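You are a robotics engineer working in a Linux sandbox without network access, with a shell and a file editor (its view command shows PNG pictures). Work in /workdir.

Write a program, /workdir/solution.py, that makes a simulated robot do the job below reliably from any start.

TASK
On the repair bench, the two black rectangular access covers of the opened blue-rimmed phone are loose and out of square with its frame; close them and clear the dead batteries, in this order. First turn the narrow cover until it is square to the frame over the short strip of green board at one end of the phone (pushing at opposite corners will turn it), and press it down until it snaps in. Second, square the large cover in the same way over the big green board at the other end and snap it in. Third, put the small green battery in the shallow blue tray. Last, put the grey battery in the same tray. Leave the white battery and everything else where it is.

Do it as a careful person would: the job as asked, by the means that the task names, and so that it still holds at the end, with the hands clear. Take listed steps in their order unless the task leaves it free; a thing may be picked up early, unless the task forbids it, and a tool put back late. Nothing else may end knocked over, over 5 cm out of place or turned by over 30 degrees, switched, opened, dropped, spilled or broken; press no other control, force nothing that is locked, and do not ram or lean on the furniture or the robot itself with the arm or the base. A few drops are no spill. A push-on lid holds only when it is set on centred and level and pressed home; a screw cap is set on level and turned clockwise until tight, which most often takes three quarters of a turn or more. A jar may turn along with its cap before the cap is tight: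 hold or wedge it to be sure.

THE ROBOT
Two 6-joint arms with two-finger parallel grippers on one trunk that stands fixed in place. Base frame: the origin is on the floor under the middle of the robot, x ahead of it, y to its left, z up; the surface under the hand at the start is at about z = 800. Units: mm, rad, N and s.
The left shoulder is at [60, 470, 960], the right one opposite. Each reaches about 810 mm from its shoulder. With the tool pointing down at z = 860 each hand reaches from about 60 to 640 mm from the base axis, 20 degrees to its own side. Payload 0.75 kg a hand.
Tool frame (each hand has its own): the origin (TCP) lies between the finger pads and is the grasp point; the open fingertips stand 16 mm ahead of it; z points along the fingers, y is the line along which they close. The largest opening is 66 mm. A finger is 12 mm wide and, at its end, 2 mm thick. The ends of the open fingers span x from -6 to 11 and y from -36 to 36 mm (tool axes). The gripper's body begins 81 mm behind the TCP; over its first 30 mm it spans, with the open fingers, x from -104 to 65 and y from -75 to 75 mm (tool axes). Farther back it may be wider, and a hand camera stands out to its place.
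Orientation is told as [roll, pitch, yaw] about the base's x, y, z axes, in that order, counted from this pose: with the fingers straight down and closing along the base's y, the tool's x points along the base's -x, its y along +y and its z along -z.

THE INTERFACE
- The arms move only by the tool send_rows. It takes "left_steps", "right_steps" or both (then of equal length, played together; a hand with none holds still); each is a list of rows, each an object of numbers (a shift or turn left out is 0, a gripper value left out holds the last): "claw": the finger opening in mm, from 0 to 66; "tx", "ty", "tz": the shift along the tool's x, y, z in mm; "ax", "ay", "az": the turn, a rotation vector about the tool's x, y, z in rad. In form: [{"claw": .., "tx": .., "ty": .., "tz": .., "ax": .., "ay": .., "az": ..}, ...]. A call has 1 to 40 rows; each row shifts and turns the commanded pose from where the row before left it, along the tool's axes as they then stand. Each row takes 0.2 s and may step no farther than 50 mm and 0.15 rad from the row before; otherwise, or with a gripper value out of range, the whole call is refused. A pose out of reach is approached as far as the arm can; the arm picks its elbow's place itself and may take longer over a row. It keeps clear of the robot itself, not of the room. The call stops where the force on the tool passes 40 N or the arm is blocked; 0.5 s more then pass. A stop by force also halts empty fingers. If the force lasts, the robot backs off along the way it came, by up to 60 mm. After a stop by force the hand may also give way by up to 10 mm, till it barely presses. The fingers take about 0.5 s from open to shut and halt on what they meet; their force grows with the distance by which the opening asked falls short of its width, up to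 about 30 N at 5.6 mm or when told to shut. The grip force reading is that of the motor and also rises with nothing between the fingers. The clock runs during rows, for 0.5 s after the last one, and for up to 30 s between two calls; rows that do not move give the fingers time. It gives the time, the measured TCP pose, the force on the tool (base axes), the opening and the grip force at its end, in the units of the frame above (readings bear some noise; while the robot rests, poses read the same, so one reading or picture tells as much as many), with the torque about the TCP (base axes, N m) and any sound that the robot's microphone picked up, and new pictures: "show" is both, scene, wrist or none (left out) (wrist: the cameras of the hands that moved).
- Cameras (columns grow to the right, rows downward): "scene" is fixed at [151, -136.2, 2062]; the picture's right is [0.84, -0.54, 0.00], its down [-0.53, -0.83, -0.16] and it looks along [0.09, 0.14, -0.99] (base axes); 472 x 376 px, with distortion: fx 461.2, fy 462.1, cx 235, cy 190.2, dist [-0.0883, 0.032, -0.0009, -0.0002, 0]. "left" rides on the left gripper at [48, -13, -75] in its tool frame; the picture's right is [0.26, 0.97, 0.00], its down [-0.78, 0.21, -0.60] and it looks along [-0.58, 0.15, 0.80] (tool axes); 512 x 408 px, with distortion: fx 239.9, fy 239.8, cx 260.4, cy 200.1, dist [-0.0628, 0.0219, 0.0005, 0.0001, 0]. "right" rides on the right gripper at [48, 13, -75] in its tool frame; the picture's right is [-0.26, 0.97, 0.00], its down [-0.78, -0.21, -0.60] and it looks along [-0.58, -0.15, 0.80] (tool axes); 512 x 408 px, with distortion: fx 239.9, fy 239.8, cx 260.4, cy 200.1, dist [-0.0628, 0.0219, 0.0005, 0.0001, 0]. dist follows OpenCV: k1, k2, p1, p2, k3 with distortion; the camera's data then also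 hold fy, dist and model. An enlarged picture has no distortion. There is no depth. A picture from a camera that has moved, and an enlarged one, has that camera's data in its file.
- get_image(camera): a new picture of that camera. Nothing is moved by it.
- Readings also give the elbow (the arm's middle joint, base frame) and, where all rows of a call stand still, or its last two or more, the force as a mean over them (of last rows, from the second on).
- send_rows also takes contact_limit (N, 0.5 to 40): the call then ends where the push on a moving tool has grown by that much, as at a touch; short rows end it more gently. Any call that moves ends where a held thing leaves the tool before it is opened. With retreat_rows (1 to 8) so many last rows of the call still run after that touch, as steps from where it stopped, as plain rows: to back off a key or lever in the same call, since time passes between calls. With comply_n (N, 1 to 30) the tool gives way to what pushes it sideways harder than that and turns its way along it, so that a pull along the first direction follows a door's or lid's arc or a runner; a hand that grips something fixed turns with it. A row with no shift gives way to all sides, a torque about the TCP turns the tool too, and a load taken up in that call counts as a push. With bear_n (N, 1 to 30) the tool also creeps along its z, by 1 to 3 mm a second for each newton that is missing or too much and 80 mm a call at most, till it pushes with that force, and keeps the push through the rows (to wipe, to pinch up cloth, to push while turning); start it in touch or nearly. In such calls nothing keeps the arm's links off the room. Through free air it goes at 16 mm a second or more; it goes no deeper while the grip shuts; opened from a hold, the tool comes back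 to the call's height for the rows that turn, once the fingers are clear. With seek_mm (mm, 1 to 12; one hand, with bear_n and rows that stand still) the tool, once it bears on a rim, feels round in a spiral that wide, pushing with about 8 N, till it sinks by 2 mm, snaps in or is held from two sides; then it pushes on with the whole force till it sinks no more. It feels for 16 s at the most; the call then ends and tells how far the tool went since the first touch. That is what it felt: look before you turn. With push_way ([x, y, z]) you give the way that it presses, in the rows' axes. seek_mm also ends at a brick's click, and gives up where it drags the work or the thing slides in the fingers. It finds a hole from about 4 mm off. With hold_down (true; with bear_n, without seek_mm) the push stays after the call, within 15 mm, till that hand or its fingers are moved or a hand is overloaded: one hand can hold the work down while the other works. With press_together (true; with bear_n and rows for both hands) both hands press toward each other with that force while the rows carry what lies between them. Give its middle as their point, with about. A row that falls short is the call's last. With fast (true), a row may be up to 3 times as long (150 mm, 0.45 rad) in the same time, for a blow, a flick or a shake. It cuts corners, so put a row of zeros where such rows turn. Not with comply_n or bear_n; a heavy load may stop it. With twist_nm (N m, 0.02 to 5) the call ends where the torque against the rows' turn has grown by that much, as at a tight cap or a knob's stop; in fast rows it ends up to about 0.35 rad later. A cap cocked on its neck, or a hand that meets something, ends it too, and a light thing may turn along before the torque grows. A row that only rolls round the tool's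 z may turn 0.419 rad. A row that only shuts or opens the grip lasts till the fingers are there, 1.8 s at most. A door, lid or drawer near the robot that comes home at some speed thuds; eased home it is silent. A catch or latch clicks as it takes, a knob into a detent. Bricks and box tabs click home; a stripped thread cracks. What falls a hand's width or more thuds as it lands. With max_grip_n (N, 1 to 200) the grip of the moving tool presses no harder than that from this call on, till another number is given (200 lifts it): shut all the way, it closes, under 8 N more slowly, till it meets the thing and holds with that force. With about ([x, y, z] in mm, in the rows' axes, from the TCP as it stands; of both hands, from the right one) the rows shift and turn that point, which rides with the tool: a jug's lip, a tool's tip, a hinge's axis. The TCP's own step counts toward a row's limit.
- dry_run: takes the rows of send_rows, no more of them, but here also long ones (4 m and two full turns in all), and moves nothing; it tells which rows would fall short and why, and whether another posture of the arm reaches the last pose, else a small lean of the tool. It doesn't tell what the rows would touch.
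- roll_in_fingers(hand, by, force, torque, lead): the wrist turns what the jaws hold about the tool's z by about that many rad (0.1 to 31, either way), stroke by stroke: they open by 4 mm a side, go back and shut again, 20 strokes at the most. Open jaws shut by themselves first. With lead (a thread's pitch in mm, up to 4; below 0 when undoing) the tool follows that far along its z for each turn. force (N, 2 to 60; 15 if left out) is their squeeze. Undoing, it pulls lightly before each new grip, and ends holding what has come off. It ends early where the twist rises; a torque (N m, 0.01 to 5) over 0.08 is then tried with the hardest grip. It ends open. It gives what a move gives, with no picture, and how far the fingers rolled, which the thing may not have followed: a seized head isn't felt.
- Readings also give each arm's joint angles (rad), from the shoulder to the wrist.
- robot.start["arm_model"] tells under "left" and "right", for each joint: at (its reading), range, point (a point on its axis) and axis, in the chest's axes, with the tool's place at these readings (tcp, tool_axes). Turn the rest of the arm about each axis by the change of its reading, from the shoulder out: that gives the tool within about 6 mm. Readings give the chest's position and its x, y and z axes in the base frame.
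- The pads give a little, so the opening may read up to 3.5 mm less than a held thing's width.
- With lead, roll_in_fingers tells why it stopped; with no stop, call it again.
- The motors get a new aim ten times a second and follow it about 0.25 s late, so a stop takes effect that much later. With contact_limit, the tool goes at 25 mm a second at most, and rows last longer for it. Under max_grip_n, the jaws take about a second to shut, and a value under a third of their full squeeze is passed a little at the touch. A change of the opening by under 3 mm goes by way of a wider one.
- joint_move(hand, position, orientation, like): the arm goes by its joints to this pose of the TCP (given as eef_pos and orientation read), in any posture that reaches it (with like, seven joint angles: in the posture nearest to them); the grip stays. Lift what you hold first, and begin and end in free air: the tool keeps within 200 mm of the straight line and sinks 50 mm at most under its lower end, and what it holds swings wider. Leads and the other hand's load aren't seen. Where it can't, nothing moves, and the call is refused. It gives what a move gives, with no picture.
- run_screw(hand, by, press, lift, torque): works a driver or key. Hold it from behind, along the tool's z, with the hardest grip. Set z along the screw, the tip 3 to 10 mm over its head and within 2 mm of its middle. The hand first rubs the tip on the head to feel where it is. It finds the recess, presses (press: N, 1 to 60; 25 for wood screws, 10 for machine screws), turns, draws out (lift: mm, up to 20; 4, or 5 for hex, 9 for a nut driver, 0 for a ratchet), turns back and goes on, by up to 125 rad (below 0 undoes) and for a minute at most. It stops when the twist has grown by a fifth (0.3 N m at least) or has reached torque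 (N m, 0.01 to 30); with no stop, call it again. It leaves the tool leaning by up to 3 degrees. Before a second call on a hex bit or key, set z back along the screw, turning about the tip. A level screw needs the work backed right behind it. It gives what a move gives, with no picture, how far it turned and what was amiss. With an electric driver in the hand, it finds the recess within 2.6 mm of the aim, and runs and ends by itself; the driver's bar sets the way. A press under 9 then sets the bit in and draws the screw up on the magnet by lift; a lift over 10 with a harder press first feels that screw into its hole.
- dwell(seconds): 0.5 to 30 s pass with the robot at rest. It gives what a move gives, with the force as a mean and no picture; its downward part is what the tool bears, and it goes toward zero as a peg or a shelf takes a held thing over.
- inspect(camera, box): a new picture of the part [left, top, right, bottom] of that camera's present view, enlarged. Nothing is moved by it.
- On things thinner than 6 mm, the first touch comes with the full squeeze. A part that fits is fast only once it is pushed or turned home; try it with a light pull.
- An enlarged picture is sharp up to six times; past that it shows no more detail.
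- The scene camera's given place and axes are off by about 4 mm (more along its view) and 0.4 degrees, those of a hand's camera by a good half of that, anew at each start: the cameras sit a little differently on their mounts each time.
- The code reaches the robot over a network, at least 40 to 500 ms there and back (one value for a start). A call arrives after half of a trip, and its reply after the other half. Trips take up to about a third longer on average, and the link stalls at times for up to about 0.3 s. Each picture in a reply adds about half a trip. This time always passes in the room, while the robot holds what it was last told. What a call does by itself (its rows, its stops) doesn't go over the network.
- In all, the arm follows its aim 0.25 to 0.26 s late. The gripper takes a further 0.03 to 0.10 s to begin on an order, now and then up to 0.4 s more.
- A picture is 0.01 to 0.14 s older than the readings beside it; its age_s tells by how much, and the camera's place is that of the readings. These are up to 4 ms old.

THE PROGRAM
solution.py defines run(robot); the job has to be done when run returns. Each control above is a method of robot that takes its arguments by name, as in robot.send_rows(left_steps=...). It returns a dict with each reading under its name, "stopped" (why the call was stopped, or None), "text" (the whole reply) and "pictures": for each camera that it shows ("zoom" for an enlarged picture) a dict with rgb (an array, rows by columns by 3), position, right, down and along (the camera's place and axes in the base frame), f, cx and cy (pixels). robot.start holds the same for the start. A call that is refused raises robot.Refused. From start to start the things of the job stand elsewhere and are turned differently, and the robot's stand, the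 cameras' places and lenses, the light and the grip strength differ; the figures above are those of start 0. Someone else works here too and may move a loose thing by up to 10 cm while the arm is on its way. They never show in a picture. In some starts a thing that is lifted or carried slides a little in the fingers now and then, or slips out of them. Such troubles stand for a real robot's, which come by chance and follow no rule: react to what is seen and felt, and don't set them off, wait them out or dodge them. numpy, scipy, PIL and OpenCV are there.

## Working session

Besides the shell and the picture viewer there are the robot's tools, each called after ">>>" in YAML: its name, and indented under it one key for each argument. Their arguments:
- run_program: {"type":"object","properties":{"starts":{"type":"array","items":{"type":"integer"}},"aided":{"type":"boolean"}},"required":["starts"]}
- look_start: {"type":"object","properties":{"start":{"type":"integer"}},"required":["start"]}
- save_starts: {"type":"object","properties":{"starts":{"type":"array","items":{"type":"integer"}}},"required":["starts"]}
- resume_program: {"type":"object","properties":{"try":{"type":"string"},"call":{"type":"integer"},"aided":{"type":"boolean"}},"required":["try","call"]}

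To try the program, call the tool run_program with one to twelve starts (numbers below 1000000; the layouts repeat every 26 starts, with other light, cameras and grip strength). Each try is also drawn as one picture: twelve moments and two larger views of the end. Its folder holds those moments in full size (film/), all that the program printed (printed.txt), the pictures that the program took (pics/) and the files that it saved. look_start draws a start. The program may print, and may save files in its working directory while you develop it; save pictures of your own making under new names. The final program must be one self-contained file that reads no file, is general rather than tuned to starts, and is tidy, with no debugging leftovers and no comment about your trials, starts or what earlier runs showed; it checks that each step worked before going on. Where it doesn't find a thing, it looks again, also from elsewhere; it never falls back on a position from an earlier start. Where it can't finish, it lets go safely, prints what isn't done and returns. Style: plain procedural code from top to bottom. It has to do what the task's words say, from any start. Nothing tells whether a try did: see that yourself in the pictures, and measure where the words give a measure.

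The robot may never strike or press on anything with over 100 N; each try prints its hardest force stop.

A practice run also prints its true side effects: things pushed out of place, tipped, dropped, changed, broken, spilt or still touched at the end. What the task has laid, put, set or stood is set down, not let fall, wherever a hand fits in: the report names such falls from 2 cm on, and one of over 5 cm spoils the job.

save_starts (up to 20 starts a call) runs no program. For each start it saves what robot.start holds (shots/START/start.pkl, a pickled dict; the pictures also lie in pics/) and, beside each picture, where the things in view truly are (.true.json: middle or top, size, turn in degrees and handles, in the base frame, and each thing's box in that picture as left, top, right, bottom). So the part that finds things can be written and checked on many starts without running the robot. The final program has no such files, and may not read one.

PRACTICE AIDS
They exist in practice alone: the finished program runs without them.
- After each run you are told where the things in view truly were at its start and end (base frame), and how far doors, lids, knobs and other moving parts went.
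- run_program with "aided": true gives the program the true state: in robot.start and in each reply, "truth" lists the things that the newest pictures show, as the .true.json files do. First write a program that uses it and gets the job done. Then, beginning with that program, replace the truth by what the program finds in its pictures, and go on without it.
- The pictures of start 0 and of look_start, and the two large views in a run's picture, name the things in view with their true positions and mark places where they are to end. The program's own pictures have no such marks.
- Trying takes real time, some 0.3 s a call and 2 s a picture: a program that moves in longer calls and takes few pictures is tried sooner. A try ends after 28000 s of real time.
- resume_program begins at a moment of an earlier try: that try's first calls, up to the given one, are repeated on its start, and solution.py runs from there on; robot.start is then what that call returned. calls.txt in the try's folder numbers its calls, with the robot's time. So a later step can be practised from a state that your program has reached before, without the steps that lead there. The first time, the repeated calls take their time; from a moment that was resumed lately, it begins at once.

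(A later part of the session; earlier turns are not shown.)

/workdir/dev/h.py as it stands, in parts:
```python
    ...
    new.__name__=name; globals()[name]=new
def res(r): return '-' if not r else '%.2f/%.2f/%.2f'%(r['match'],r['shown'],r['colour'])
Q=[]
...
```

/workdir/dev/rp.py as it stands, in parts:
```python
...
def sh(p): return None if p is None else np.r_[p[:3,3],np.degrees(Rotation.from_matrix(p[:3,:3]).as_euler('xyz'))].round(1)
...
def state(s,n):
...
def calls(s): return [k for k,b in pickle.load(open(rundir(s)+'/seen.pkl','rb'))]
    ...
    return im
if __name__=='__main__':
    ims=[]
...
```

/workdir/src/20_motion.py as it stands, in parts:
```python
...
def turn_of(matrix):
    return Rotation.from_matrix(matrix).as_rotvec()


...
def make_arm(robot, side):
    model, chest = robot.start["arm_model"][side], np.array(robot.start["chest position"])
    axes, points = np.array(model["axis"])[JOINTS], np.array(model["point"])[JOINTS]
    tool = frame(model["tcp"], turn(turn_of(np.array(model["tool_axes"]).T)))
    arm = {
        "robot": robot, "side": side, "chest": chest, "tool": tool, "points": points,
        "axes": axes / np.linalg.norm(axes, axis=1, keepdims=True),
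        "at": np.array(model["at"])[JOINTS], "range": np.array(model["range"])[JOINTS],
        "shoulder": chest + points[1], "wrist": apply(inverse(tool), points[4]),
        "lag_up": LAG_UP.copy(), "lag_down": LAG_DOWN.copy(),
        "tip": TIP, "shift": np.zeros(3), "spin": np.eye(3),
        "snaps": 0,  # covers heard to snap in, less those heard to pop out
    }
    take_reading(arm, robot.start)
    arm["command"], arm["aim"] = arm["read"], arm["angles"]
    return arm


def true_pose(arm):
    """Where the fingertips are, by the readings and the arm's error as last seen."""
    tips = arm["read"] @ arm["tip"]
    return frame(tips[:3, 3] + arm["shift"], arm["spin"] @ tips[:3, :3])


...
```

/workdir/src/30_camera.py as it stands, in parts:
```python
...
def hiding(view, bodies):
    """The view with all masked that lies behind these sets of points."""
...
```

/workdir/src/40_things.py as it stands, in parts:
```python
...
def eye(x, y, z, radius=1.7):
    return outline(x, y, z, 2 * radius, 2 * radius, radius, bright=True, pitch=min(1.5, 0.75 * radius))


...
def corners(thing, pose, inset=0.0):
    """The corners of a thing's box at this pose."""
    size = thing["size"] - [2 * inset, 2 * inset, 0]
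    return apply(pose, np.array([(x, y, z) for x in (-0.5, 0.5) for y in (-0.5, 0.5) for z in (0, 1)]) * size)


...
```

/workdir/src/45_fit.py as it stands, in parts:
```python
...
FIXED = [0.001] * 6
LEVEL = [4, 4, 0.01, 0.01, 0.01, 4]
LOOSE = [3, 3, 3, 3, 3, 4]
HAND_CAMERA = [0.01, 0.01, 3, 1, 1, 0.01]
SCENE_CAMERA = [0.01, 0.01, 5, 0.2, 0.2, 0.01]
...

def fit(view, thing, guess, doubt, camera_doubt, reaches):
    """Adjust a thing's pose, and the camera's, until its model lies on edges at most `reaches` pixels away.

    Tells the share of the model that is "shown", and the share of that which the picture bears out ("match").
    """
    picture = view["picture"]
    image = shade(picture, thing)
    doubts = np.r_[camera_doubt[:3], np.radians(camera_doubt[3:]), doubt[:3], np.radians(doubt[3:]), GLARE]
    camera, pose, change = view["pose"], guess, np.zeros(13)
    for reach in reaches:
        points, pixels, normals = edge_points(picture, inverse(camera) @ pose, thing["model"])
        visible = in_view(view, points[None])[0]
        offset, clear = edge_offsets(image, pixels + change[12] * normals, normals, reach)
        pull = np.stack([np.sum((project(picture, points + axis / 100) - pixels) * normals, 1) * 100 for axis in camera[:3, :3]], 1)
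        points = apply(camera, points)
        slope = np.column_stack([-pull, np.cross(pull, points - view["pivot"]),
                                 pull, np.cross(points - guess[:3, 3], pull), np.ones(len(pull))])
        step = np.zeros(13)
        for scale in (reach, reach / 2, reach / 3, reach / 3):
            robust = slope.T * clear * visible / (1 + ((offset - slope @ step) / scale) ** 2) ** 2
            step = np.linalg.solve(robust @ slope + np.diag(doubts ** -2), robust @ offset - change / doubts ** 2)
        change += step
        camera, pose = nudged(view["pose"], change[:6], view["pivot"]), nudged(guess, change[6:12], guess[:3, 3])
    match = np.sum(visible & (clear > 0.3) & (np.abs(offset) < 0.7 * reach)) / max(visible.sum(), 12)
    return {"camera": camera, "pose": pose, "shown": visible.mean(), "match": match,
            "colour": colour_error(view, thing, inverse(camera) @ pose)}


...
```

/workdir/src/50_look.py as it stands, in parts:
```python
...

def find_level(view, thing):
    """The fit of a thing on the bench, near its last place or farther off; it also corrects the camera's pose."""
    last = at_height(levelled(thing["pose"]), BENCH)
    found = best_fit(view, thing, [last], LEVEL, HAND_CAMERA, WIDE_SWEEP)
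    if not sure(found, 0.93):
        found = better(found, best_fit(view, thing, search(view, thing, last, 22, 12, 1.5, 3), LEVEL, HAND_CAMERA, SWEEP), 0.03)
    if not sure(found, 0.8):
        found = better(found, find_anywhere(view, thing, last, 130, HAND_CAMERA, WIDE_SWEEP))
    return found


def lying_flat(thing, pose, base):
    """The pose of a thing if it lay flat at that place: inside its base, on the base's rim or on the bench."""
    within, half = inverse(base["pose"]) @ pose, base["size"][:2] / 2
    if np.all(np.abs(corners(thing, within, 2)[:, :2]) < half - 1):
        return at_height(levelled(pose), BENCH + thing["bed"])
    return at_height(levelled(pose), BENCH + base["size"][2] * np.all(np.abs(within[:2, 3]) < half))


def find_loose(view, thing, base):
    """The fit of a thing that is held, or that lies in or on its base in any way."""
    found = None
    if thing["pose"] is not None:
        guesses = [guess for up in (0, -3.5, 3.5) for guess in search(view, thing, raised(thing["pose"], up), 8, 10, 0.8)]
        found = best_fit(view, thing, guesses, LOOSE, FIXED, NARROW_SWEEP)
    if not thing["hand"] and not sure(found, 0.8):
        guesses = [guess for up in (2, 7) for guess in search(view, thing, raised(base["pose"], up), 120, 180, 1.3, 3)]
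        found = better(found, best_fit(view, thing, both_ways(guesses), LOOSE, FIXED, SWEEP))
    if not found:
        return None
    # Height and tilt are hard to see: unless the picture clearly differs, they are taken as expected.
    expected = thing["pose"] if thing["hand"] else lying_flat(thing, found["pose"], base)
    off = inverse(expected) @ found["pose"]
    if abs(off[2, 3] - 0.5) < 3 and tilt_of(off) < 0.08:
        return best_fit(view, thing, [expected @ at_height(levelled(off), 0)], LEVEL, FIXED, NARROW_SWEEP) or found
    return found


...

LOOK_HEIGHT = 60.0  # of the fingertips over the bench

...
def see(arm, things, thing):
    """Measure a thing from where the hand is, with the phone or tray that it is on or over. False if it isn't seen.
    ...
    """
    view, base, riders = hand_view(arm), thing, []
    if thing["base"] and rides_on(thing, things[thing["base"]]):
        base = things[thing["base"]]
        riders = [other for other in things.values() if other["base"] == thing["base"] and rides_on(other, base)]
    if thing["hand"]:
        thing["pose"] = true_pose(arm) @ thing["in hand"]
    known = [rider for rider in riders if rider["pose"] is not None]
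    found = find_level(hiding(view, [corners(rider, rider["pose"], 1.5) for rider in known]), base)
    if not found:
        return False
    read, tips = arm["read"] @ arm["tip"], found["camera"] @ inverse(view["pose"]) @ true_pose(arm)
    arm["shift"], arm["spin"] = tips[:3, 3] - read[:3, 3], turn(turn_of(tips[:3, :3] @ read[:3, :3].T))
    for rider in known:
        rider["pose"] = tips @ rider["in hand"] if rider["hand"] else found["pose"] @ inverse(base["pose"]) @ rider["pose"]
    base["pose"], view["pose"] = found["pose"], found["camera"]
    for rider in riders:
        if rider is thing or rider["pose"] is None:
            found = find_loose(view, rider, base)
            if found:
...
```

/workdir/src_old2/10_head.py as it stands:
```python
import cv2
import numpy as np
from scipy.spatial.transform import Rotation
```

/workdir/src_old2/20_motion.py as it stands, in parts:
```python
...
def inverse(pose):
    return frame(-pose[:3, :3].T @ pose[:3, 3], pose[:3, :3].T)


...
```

View /workdir/dev/m.png

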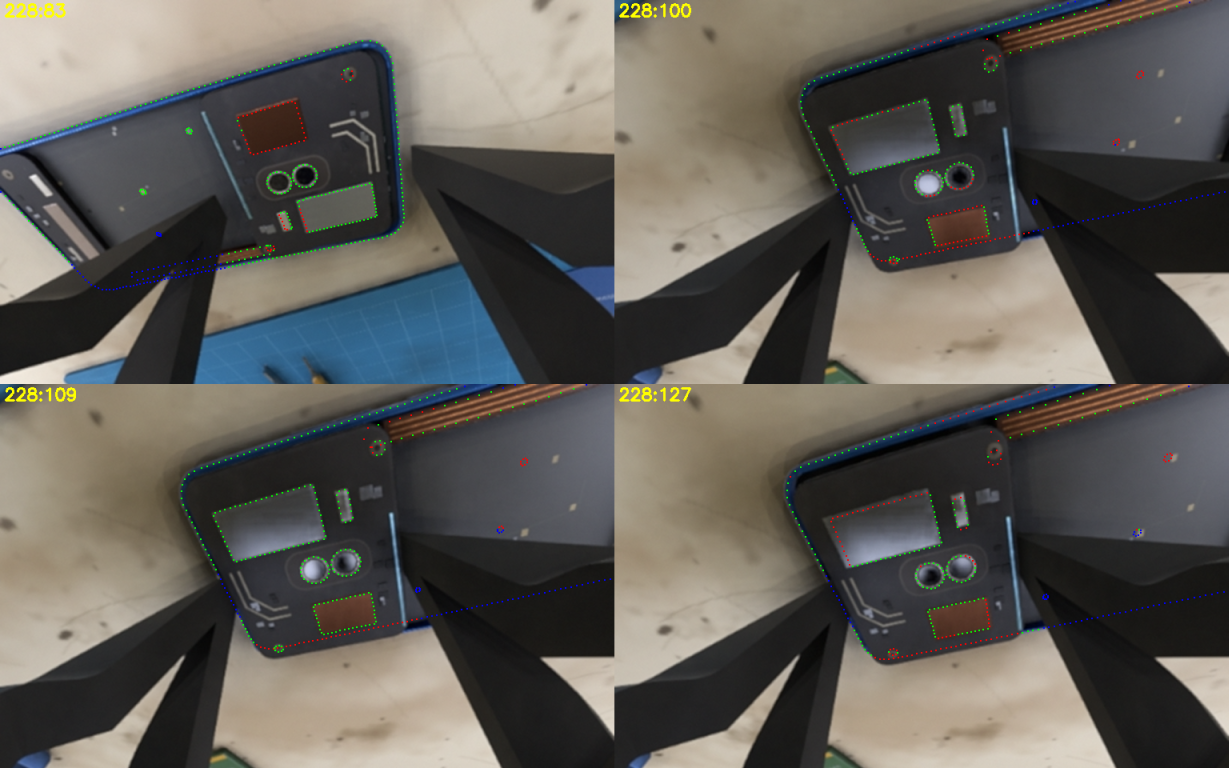

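```bash
cd /workdir && python3 - <<'E'
def sub(f,a,b):
    s=open(f).read(); assert s.count(a)==1,(f,a,s.count(a)); open(f,'w').write(s.replace(a,b))
sub('src/45_fit.py','robust = slope.T * clear * visible / (1 + ((offset - slope @ step) / scale) ** 2) ** 2','robust = slope.T * clear * visible / reach ** 2 / (1 + ((offset - slope @ step) / scale) ** 2) ** 2')
sub('src/45_fit.py','HAND_CAMERA = [0.01, 0.01, 3, 1, 1, 0.01]','HAND_CAMERA = np.array([0.01, 0.01, 5, 3, 3, 0.01])')
sub('src/45_fit.py','LEVEL = [4, 4, 0.01, 0.01, 0.01, 4]','LEVEL = [10, 10, 0.01, 0.01, 0.01, 6]')
sub('src/45_fit.py','LOOSE = [3, 3, 3, 3, 3, 4]','LOOSE = [5, 5, 4, 6, 6, 6]')
sub('src/50_look.py','def find_level(view, thing):','def find_level(view, thing, camera_doubt):')
s=open('src/50_look.py').read()
a=s.index('def find_level('); b=s.index('def lying_flat(')
s=s[:a]+s[a:b].replace('HAND_CAMERA','camera_doubt')+s[b:]
open('src/50_look.py','w').write(s)
sub('src/50_look.py','''    found = find_level(hiding(view, [corners(rider, rider["pose"], 1.5) for rider in known]), base)
    if not found:
        return False
''','''    doubt = HAND_CAMERA * min(1.0, K0 + K1 * np.abs(arm["angles"] - arm["seen at"])[:5].max())
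    found = find_level(hiding(view, [corners(rider, rider["pose"], 1.5) for rider in known]), base, doubt)
    if not found:
        return False
    arm["seen at"] = arm["angles"] if found["shown"] * found["match"] > 0.4 else arm["seen at"]
''')
sub('src/50_look.py','LOOK_HEIGHT = ','K0, K1 = 0.1, 0.5\nLOOK_HEIGHT = ')
sub('src/20_motion.py','''"spin": np.eye(3),
''','''"spin": np.eye(3), "seen at": np.full(6, 9.0),
''')
E
cat > dev/seq.py <<'E'
# sequential replay: the arm's error is carried on from look to look
from rp import *
g=see.__globals__; Q=[]
for nm in ('find_level','find_loose'):
    def mk(old):
        def new(v,t,*a):
            r=old(v,t,*a); Q.append((t['name'][:5],r)); return r
        return new
    g[nm]=mk(g[nm])
def replay(s,lo=0,hi=9999,verbose=False):
    A={}; prev=None; out=[]; lastT=None; rec_post={}
    for n in calls(s):
        if n>hi: break
        arm,T,t=state(s,n)
        if np.abs(arm['spin']@arm['spin'].T-np.eye(3)).max()>1e-3: break
        z_old=arm['shift'][2]
        arm.update(A.get(arm['side'],{'seen at':np.full(6,9.0)}))
        if lastT:
            if np.linalg.norm((T['phone']['pose']-lastT['phone']['pose'])[:2,3])<9: 
                for k in ('narrow','large'):
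                    if T[k]['pose'] is not None: T[k]['pose']=lastT['phone']['pose']@inverse(T['phone']['pose'])@T[k]['pose']
                T['phone']['pose']=lastT['phone']['pose']
            for k in T:
                if T[k]['hand'] and lastT[k]['hand']: T[k]['in hand']=lastT[k]['in hand']
        Q.clear(); ok=see(arm,T,t); lastT=T
        A[arm['side']]={k:arm[k] for k in ('shift','spin','seen at')}
        e=np.r_[arm['shift'][2],np.degrees(turn_of(arm['spin']))[:2]]
        rel=sh(inverse(T['phone']['pose']@t['seat'])@t['pose'])[[0,1,2,5]] if 'seat' in t else ''
        out.append((n,arm['side'],e,[r['match'] if r else 0 for k,r in Q]))
        if verbose and n>=lo: print(n,arm['side'][0],'H' if t['hand'] else ' ','z%.1f'%true_pose(arm)[2,3],' '.join(k+(' %.2f/%.2f'%(r['match'],r['shown']) if r else ' -') for k,r in Q),e.round(1),rel)
    return out
if __name__=='__main__':
    for a in sys.argv[1:]:
        if '=' in a: k,v=a.split('='); g[k]=float(v); continue
        s,lo,hi=a.split(':'); replay(s,int(lo),int(hi),True)
E
python3 dev/seq.py 228:0:150 | sed 's/  */ /g'
```

```text
5 r z861.1 phone 0.78/0.83 narro 0.90/1.00 large 0.85/0.55 [-0.4 -2.8 -1.3] [ -0.4 18.5 0. -34.2]
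7 r z852.5 phone 0.86/0.57 narro 0.87/1.00 [-1.4 -3. -1.2] [ -0.4 18.5 -0. -34.2]
9 r z821.2 phone 0.88/0.51 narro 0.86/1.00 [-2.1 -3.1 -1.1] [ -0.3 18.5 -0. -34.1]
18 r H z824.2 phone 0.78/0.24 narro 0.97/0.96 [-2.1 -3.1 -1.1] [ 0.9 4.9 21.5 -0.1]
24 r H z810.8 phone - [-2.1 -3.1 -1.1] [ 0.4 0.8 8. -0.2]
29 r z852.5 phone 0.82/0.50 narro 0.97/1.00 [-3.4 -3.3 -0.8] [ 0.2 0.5 -0. 0.1]
31 r z820.6 phone 0.93/0.48 narro 1.00/1.00 [-4.2 -3.3 -0.7] [ 0.2 0.6 -0. 0.1]
37 r z861.8 phone 1.00/0.43 narro 1.00/1.00 [-4.2 -3.4 -0.8] [-0. 0.2 0. 0.2]
39 r z861.3 phone 0.99/0.50 large 0.92/1.00 [-5. -2.8 -1.1] [15.9 5.8 3.4 65.9]
41 r z857.9 phone 0.92/0.86 [-5.4 -2.9 -1.9] 
46 r z861.0 phone 0.83/0.81 [-5.2 -2.9 -1.9] 
48 r z861.7 phone 0.99/0.51 large 0.94/1.00 [-5.1 -2.6 -2. ] [15.7 5.7 3.4 66. ]
50 r z857.3 phone 0.91/0.86 [-5.6 -2.9 -2.4] 
55 r z858.8 phone 0.81/0.79 [-5.3 -2.9 -2.4] 
57 r z860.9 phone 1.00/0.50 large 0.94/1.00 [-5.2 -2.6 -2.4] [15.6 5.7 3.4 66.1]
59 r z851.2 phone 1.00/0.29 large 0.85/1.00 [-5.2 -2.5 -2.4] [15.7 5.6 3.4 66. ]
61 r z820.4 phone 0.97/0.26 large 0.85/1.00 [-5.3 -2.4 -2.4] [15.7 5.6 3.4 65.9]
70 r H z815.1 phone 0.98/0.37 large 0.83/1.00 [-5.4 -2.4 -2.5] [-2.1 -4. 13.9 0.3]
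76 r H z808.0 phone 1.00/0.38 large 0.88/1.00 [-5.3 -2.4 -2.5] [ 0.2 0. 6.8 -0.1]
81 r z852.4 phone 1.00/0.54 large 0.76/1.00 [-5.4 -2.4 -2.6] [ 0.2 -3.5 0. 0.8]
83 r z820.4 phone 1.00/0.59 large 0.69/1.00 [-5.6 -2.4 -2.6] [ 0.4 -3.4 -0. 1.2]
87 r z855.2 phone 1.00/0.53 large 0.74/1.00 [-5.7 -2.4 -2.7] [ 0.3 -3.4 0. 0.9]
89 r z858.8 phone 0.92/0.38 large 0.96/1.00 [-5.3 -2.5 -2.7] [-0.2 -3.2 0. -0.5]
91 r z823.6 phone 0.76/0.47 large 0.81/1.00 [-4.9 -2.6 -2.6] [-0.2 -3. 0. -0.8]
97 r H z826.5 phone - [-4.9 -2.6 -2.6] [-0. 1.8 20. 0.2]
100 r H z810.0 phone - [-4.9 -2.6 -2.6] [-0.5 -2.1 3.5 -0.1]
109 r H z805.9 phone 0.73/0.43 large 0.99/1.00 [-5.1 -2.7 -2.9] [ 0.7 -0.6 2.6 -0.8]
118 r H z802.7 phone 0.72/0.34 large 0.64/1.00 [-4.8 -2.7 -2.8] [ 0.7 -94.1 -0.7 179.6]
127 r H z803.9 phone - [-4.8 -2.7 -2.8] [ 1. -87.5 0.5 -179.4]
130 r H z806.8 phone - [-4.8 -2.7 -2.8] [ -1.3 -89.7 3.4 -178.3]
134 r H z805.8 phone - [-4.8 -2.7 -2.8] [ -0.9 -88.3 2.4 -178.2]
137 r H z805.4 phone - [-4.8 -2.7 -2.8] [ -0.6 -87.5 2. -178.8]
145 r H z803.3 phone - [-4.8 -2.7 -2.8] [ -1. -93.9 -0.1 -178.7]
```

```bash
cd /workdir && ls && ls dev && wc -l src/*.py && cat src/10_head.py src/20_motion.py src/30_camera.py
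```

```text
__pycache__
dev
pics
runs
shots
solution.py
src
src_old2
start0
BA.pkl
COV.pkl
D.pkl
S0.pkl
V.pkl
a1.py
a2.py
ba.py
ba2.py
d1.py
drop.py
e1.py
e2.py
e3.py
e4.py
e5.py
e6.py
e7.py
f1.py
f2.py
f3.py
f4.py
g.pkl
h.py
k1.py
k2.py
k3.py
last
left0.png
lg
lib0.py
list.py
m.png
m2.png
mk
mont.py
none.py
o1.py
o2.py
o3.py
p1.py
p2.py
p3.py
p4.py
p5.py
p6.py
p7.py
p8.py
r1.py
reg.py
right0.png
rp.py
scene0.png
seq.py
t1.py
t2.py
t3.py
u.py
v1.py
v2.py
v3.py
v4.py
w1.py
w10.py
w11.py
w12.py
w2.py
w3.py
w4.py
w5.py
w6.py
w7.py
w8.py
w9.py
x.py
    7 src/10_head.py
  272 src/20_motion.py
   49 src/30_camera.py
   75 src/35_edges.py
   76 src/40_things.py
   98 src/45_fit.py
  213 src/50_look.py
  156 src/60_handle.py
  112 src/70_job.py
 1058 total
import itertools

import cv2
import numpy as np
from numpy.linalg import inv as inverse
from scipy.spatial.transform import Rotation

# ---------------------------------------------------------------- geometry (mm, rad)

DOWN = np.diag([-1.0, 1.0, -1.0])  # tool axes with the fingers straight down


def turn(vector):
    return Rotation.from_rotvec(vector).as_matrix()


def turn_of(matrix):
    return Rotation.from_matrix(matrix).as_rotvec()


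def about_z(angle):
    return turn([0.0, 0.0, angle])


def frame(place, axes=np.eye(3)):
    pose = np.eye(4)
    pose[:3, :3], pose[:3, 3] = axes, place
    return pose


def apply(pose, points):
    return np.asarray(points, float) @ pose[:3, :3].T + pose[:3, 3]


def raised(pose, height):
    return frame(pose[:3, 3] + [0, 0, height], pose[:3, :3])


def at_height(pose, z):
    return raised(pose, z - pose[2, 3])


def yaw_of(pose):
    """The turn about z, told by the y axis: for a hand that is the line along which it closes."""
    return np.arctan2(-pose[0, 1], pose[1, 1])


def tilt_of(pose):
    return np.arccos(min(1.0, abs(pose[2, 2])))


def levelled(pose):
    return frame(pose[:3, 3], about_z(yaw_of(pose)))


def wrap(angle):
    return (angle + np.pi) % (2 * np.pi) - np.pi


def pointing_down(place, yaw, lean=0.0):
    """A pose of the fingertips; they lean about the line along which they close."""
    return frame(place, about_z(yaw) @ DOWN @ turn([0.0, lean, 0.0]))


# ---------------------------------------------------------------- arms

JOINTS = [0, 1, 3, 4, 5, 6]
# How far each joint trails its command while it turns up or down; refined while moving.
LAG_UP = np.array([2.0, 12.0, 7.0, 2.0, 5.0, 4.0]) / 1000
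LAG_DOWN = np.array([-2.0, -28.0, -12.0, -4.0, -3.0, -3.0]) / 1000
STIFFNESS = np.array([43.0, 265.0, 227.0, 10.0, 37.0, 10.0])  # N m / rad
# The fingertips' frame has the tool's axes and lies midway between the two tip edges.
TIP = frame([3.2, 0.0, 16.2])
WIDE = 66.0  # the largest opening
EASY_REACH, WORK_REACH, LONG_REACH = 570.0, 585.0, 592.0  # from the shoulder to the wrist


def forward(arm, angles):
    """Tool pose and Jacobian at these six joint angles."""
    pose, axes, points = frame(arm["chest"]), [], []
    for axis, point, spin in zip(arm["axes"], arm["points"], turn(arm["axes"] * (angles - arm["at"])[:, None])):
        axes.append(pose[:3, :3] @ axis)
        points.append(apply(pose, point))
        pose = pose @ frame(point - spin @ point, spin)
    pose = pose @ arm["tool"]
    axes = np.array(axes)
    return pose, np.hstack([np.cross(axes, pose[:3, 3] - points), axes]).T


def tip_slopes(arm, angles):
    """How far the fingertips go in x, y and z as each joint turns."""
    pose, jacobian = forward(arm, angles)
    return jacobian[:3] + np.cross(jacobian[3:].T, pose[:3, :3] @ arm["tip"][:3, 3]).T


def solve(arm, pose, angles):
    """Joint angles near `angles` that put the tool at `pose`, or None."""
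    angles = np.array(angles, float)
    for _ in range(20):
        now, jacobian = forward(arm, angles)
        miss = np.r_[pose[:3, 3] - now[:3, 3], turn_of(pose[:3, :3] @ now[:3, :3].T)]
        step = np.linalg.lstsq(jacobian, miss, rcond=None)[0]
        if np.abs(step).max() < 1e-5:
            return angles
        angles += step * min(1.0, 0.4 / np.abs(step).max())
    return None


def within_range(arm, angles, margin):
    return angles is not None and np.all((angles > arm["range"][:, 0] + margin) & (angles < arm["range"][:, 1] - margin))


def bearing(arm, place):
    """Distance and direction of a place from the shoulder, seen from above."""
    way = place[:2] - arm["shoulder"][:2]
    return np.linalg.norm(way), np.arctan2(way[1], way[0])


def stretch(arm, pose):
    """How far the wrist is from the shoulder with the tool at this pose."""
    return np.linalg.norm(apply(pose, arm["wrist"]) - arm["shoulder"])


def drawn_in(arm, pose, limit):
    """The tool pose moved level toward the shoulder, as far as it takes to keep the stretch under `limit`."""
    way = apply(pose, arm["wrist"]) - arm["shoulder"]
    excess = max(0.0, 1 - np.sqrt(max(limit ** 2 - way[2] ** 2, 1e4)) / np.hypot(way[0], way[1]))
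    return frame(pose[:3, 3] - excess * way * [1, 1, 0], pose[:3, :3])


def within_reach(arm, tips):
    """A pose of the fingertips, drawn in if the arm would have to stretch for it."""
    pose = reading_for(arm, tips)
    return frame(tips[:3, 3] + (drawn_in(arm, pose, EASY_REACH) - pose)[:3, 3], tips[:3, :3])


def posture(arm, tips):
    """The joint angles for a pose of the fingertips, or None if they are out of range."""
    pose = reading_for(arm, tips)
    home = frame(arm["chest"]) @ arm["tool"]
    swing = bearing(arm, apply(pose, arm["wrist"]))[1] - bearing(arm, home[:3, 3])[1]
    roll = yaw_of(pose) - yaw_of(home) - swing
    rough = [arm["at"][0] + swing * arm["axes"][0, 2], 0.6, 1.4, 0.0, 1.1, arm["at"][5] + roll * arm["axes"][5, 2]]
    angles = solve(arm, pose, rough)
    if angles is None:
        return None
    angles[5] = wrap(angles[5])
    return angles if within_range(arm, angles, 0.15) and angles[4] > 0.3 else None


def take_reading(arm, reply):
    side = arm["side"]
    axes = Rotation.from_euler("xyz", reply[side + "_orientation"]).as_matrix() @ DOWN
    arm["read"] = frame(reply[side + "_eef_pos"], axes)
    rough = np.array(reply[side + "_joint angles"])[JOINTS]
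    exact = solve(arm, arm["read"], rough)
    arm["angles"] = rough if exact is None else exact
    arm["width"] = reply[side + "_grip_width"]
    arm["snaps"] += str(reply.get("heard")).count("snap") - str(reply.get("heard")).count("pop")


def make_arm(robot, side):
    model, chest = robot.start["arm_model"][side], np.array(robot.start["chest position"])
    axes, points = np.array(model["axis"])[JOINTS], np.array(model["point"])[JOINTS]
    tool = frame(model["tcp"], turn(turn_of(np.array(model["tool_axes"]).T)))
    arm = {
        "robot": robot, "side": side, "chest": chest, "tool": tool, "points": points,
        "axes": axes / np.linalg.norm(axes, axis=1, keepdims=True),
        "at": np.array(model["at"])[JOINTS], "range": np.array(model["range"])[JOINTS],
        "shoulder": chest + points[1], "wrist": apply(inverse(tool), points[4]),
        "lag_up": LAG_UP.copy(), "lag_down": LAG_DOWN.copy(),
        "tip": TIP, "shift": np.zeros(3), "spin": np.eye(3), "seen at": np.full(6, 9.0),
        "snaps": 0,  # covers heard to snap in, less those heard to pop out
    }
    take_reading(arm, robot.start)
    arm["command"], arm["aim"] = arm["read"], arm["angles"]
    return arm


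def true_pose(arm):
    """Where the fingertips are, by the readings and the arm's error as last seen."""
    tips = arm["read"] @ arm["tip"]
    return frame(tips[:3, 3] + arm["shift"], arm["spin"] @ tips[:3, :3])


def reading_for(arm, tips):
    return frame(tips[:3, 3] - arm["shift"], arm["spin"].T @ tips[:3, :3]) @ inverse(arm["tip"])


def send(arm, path, claw=None, **options):
    """Command these joint angles, one row each."""
    rows = []
    for angles in path:
        step = inverse(arm["command"]) @ forward(arm, angles)[0]
        shift, spin = np.round(step[:3, 3], 1), np.round(turn_of(step[:3, :3]), 3)
        arm["command"], arm["aim"] = arm["command"] @ frame(shift, turn(spin)), angles
        rows.append(dict(zip(("tx", "ty", "tz", "ax", "ay", "az"), map(float, np.r_[shift, spin]))))
        if claw is not None:
            rows[-1]["claw"] = round(float(claw), 1)
    for first in range(0, len(rows), 40):
        reply = arm["robot"].send_rows(**{arm["side"] + "_steps": rows[first:first + 40]}, **options)
        take_reading(arm, reply)
        if reply["stopped"]:
            arm["command"], arm["aim"] = arm["read"], arm["angles"]
            raise RuntimeError(f"the {arm['side']} hand was stopped: {reply['stopped']}")


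def set_fingers(arm, width, **options):
    send(arm, [arm["aim"]] * 4, min(width, WIDE), **options)


def route(arm, angles, goal, speed):
    """Joint angles along a straight line to the tool pose `goal`, turning the way that the wrist allows."""
    here = forward(arm, angles)[0]
    short = wrap(yaw_of(goal) - yaw_of(here))
    limit = max(LONG_REACH, stretch(arm, here), stretch(arm, goal)) + 0.01
    for yaw in (short, short - 2 * np.pi * np.sign(short)):
        lean = turn_of((about_z(yaw) @ here[:3, :3]).T @ goal[:3, :3])
        shift = goal[:3, 3] - here[:3, 3]
        count = max(np.linalg.norm(shift) / (0.2 * speed), (abs(yaw) + np.linalg.norm(lean)) / min(0.11, 0.002 * speed))
        path = [angles]
        for share in np.linspace(0, 1, int(count) + 2)[1:]:
            axes = about_z(share * yaw) @ here[:3, :3] @ turn(share * lean)
            path.append(solve(arm, drawn_in(arm, frame(here[:3, 3] + share * shift, axes), limit), path[-1]))
            if not within_range(arm, path[-1], 0.02):
                break
        else:
            return path[1:]
    raise RuntimeError(f"the {arm['side']} hand cannot reach {goal[:3, 3].round()}")


def move(arm, *goals, speed=40.0, claw=None):
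    """Take the fingertips through these poses in straight lines, making up for the joints' friction."""
    angles, lag = arm["angles"], arm["aim"] - arm["angles"]
    path, run = [], np.zeros(6)
    for goal in goals:
        for ahead in route(arm, angles, reading_for(arm, goal), speed):
            run = np.where((ahead - angles) * run > 0, run, 0) + ahead - angles
            new_lag = np.where(run > 0.001, arm["lag_up"], np.where(run < -0.001, arm["lag_down"], lag))
            if np.abs(new_lag - lag).max() > 0.012:
                path.append(angles + lag + 0.8 * (new_lag - lag))
            angles, lag = ahead, new_lag
            path.append(angles + lag)
    send(arm, path, claw)


def arrive(arm, goal, sideways, height, tries=6):
    """Come down on `goal` with every joint turning, again and again until the readings are this close.

    The joints stick and slip, so a small correction is no better than a new approach.
    """
    angles = solve(arm, reading_for(arm, goal), arm["angles"])
    if not within_range(arm, angles, 0.05):
        raise RuntimeError(f"the {arm['side']} hand cannot reach {goal[:3, 3].round()}")
    slopes = tip_slopes(arm, angles)
    swing = np.array([0.012, 0.0, 0.008, 0.0, 0.0, 0.025])
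    swing[[1, 3, 4]] = np.linalg.solve(slopes[:, [1, 3, 4]], [0, 0, -9.0] - slopes @ swing)
    for _ in range(tries):
        lag = np.where(swing > 0, arm["lag_up"], arm["lag_down"])
        back = angles - swing + np.where(swing < 0, arm["lag_up"], arm["lag_down"])
        path = [arm["aim"] + (back - arm["aim"]) * share for share in (0.5, 1, 1)]
        send(arm, path + [angles + lag - swing * share for share in (1, 0.8, 0.6, 0.4, 0.2, 0)])
        miss = 0.3 * np.clip(angles - arm["angles"], -0.006, 0.006)
        arm["lag_up"] = np.clip(arm["lag_up"] + np.where(swing > 0, miss, 0), LAG_UP - 0.012, LAG_UP + 0.012)
        arm["lag_down"] = np.clip(arm["lag_down"] + np.where(swing < 0, miss, 0), LAG_DOWN - 0.012, LAG_DOWN + 0.012)
        now = true_pose(arm)
        off = now[:3, 3] - goal[:3, 3]
        if np.hypot(*off[:2]) < sideways and abs(off[2]) < height and abs(wrap(yaw_of(now) - yaw_of(goal))) < sideways / 50:
            return


def bear_down(arm, force):
    """Press straight down with about this force (N) from where the fingertips touch."""
    goal = arm["aim"].copy()
    goal[1:3] = (arm["angles"] + arm["lag_up"])[1:3]
    goal -= force * tip_slopes(arm, arm["angles"])[2] / 1000 / STIFFNESS
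    send(arm, [arm["aim"] + (goal - arm["aim"]) * share for share in (0.25, 0.5, 0.75, 1, 1, 1)])


# ---------------------------------------------------------------- pictures


def camera_pose(picture):
    axes = np.array([picture["right"], picture["down"], picture["along"]], float).T
    return frame(picture["position"], turn(turn_of(axes)))


def project(picture, points):
    """Pixels of points given in the camera's own frame."""
    ray = points[..., :2] / np.maximum(points[..., 2:], 1.0)
    x, y = ray[..., 0], ray[..., 1]
    if picture.get("dist") is not None:
        k1, k2, p1, p2, k3 = picture["dist"]
        r = np.minimum(x * x + y * y, 3.0)
        gain = 1 + r * (k1 + r * (k2 + r * k3))
        x, y = (x * gain + 2 * p1 * x * y + p2 * (r + 2 * x * x),
                y * gain + 2 * p2 * x * y + p1 * (r + 2 * y * y))
    return np.stack([picture["f"] * x + picture["cx"], picture.get("fy", picture["f"]) * y + picture["cy"]], -1)


def sample(image, pixels):
    """The image's values at a two-dimensional array of pixels."""
    pixels = np.clip(pixels, -1e4, 1e4).astype(np.float32)
    return cv2.remap(image, pixels[..., 0], pixels[..., 1], cv2.INTER_LINEAR, borderMode=cv2.BORDER_REPLICATE)


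def plain_view(picture):
    """A view is a picture with its camera's pose, the point about which that may be turned, and a mask."""
    return {"picture": picture, "pose": camera_pose(picture), "pivot": MIDDLE[:3, 3],
            "hidden": np.zeros(picture["rgb"].shape[:2], np.uint8)}


def hiding(view, bodies):
    """The view with all masked that lies behind these sets of points."""
    mask = np.zeros_like(view["hidden"])
    for points in bodies:
        pixels = np.clip(project(view["picture"], apply(inverse(view["pose"]), points)), -3000, 3000)
        cv2.fillConvexPoly(mask, cv2.convexHull(np.round(pixels).astype(np.int32)), 255)
    return dict(view, hidden=view["hidden"] | cv2.dilate(mask, np.ones((5, 5), np.uint8)))


def in_view(view, points):
    """Which of a two-dimensional array of points (camera frame) can be seen."""
    pixels = project(view["picture"], points)
    inside = np.all((pixels > 3) & (pixels < np.array(view["hidden"].shape[::-1]) - 4), axis=-1)
    return inside & (points[..., 2] > 20) & (sample(view["hidden"], pixels) == 0)
```

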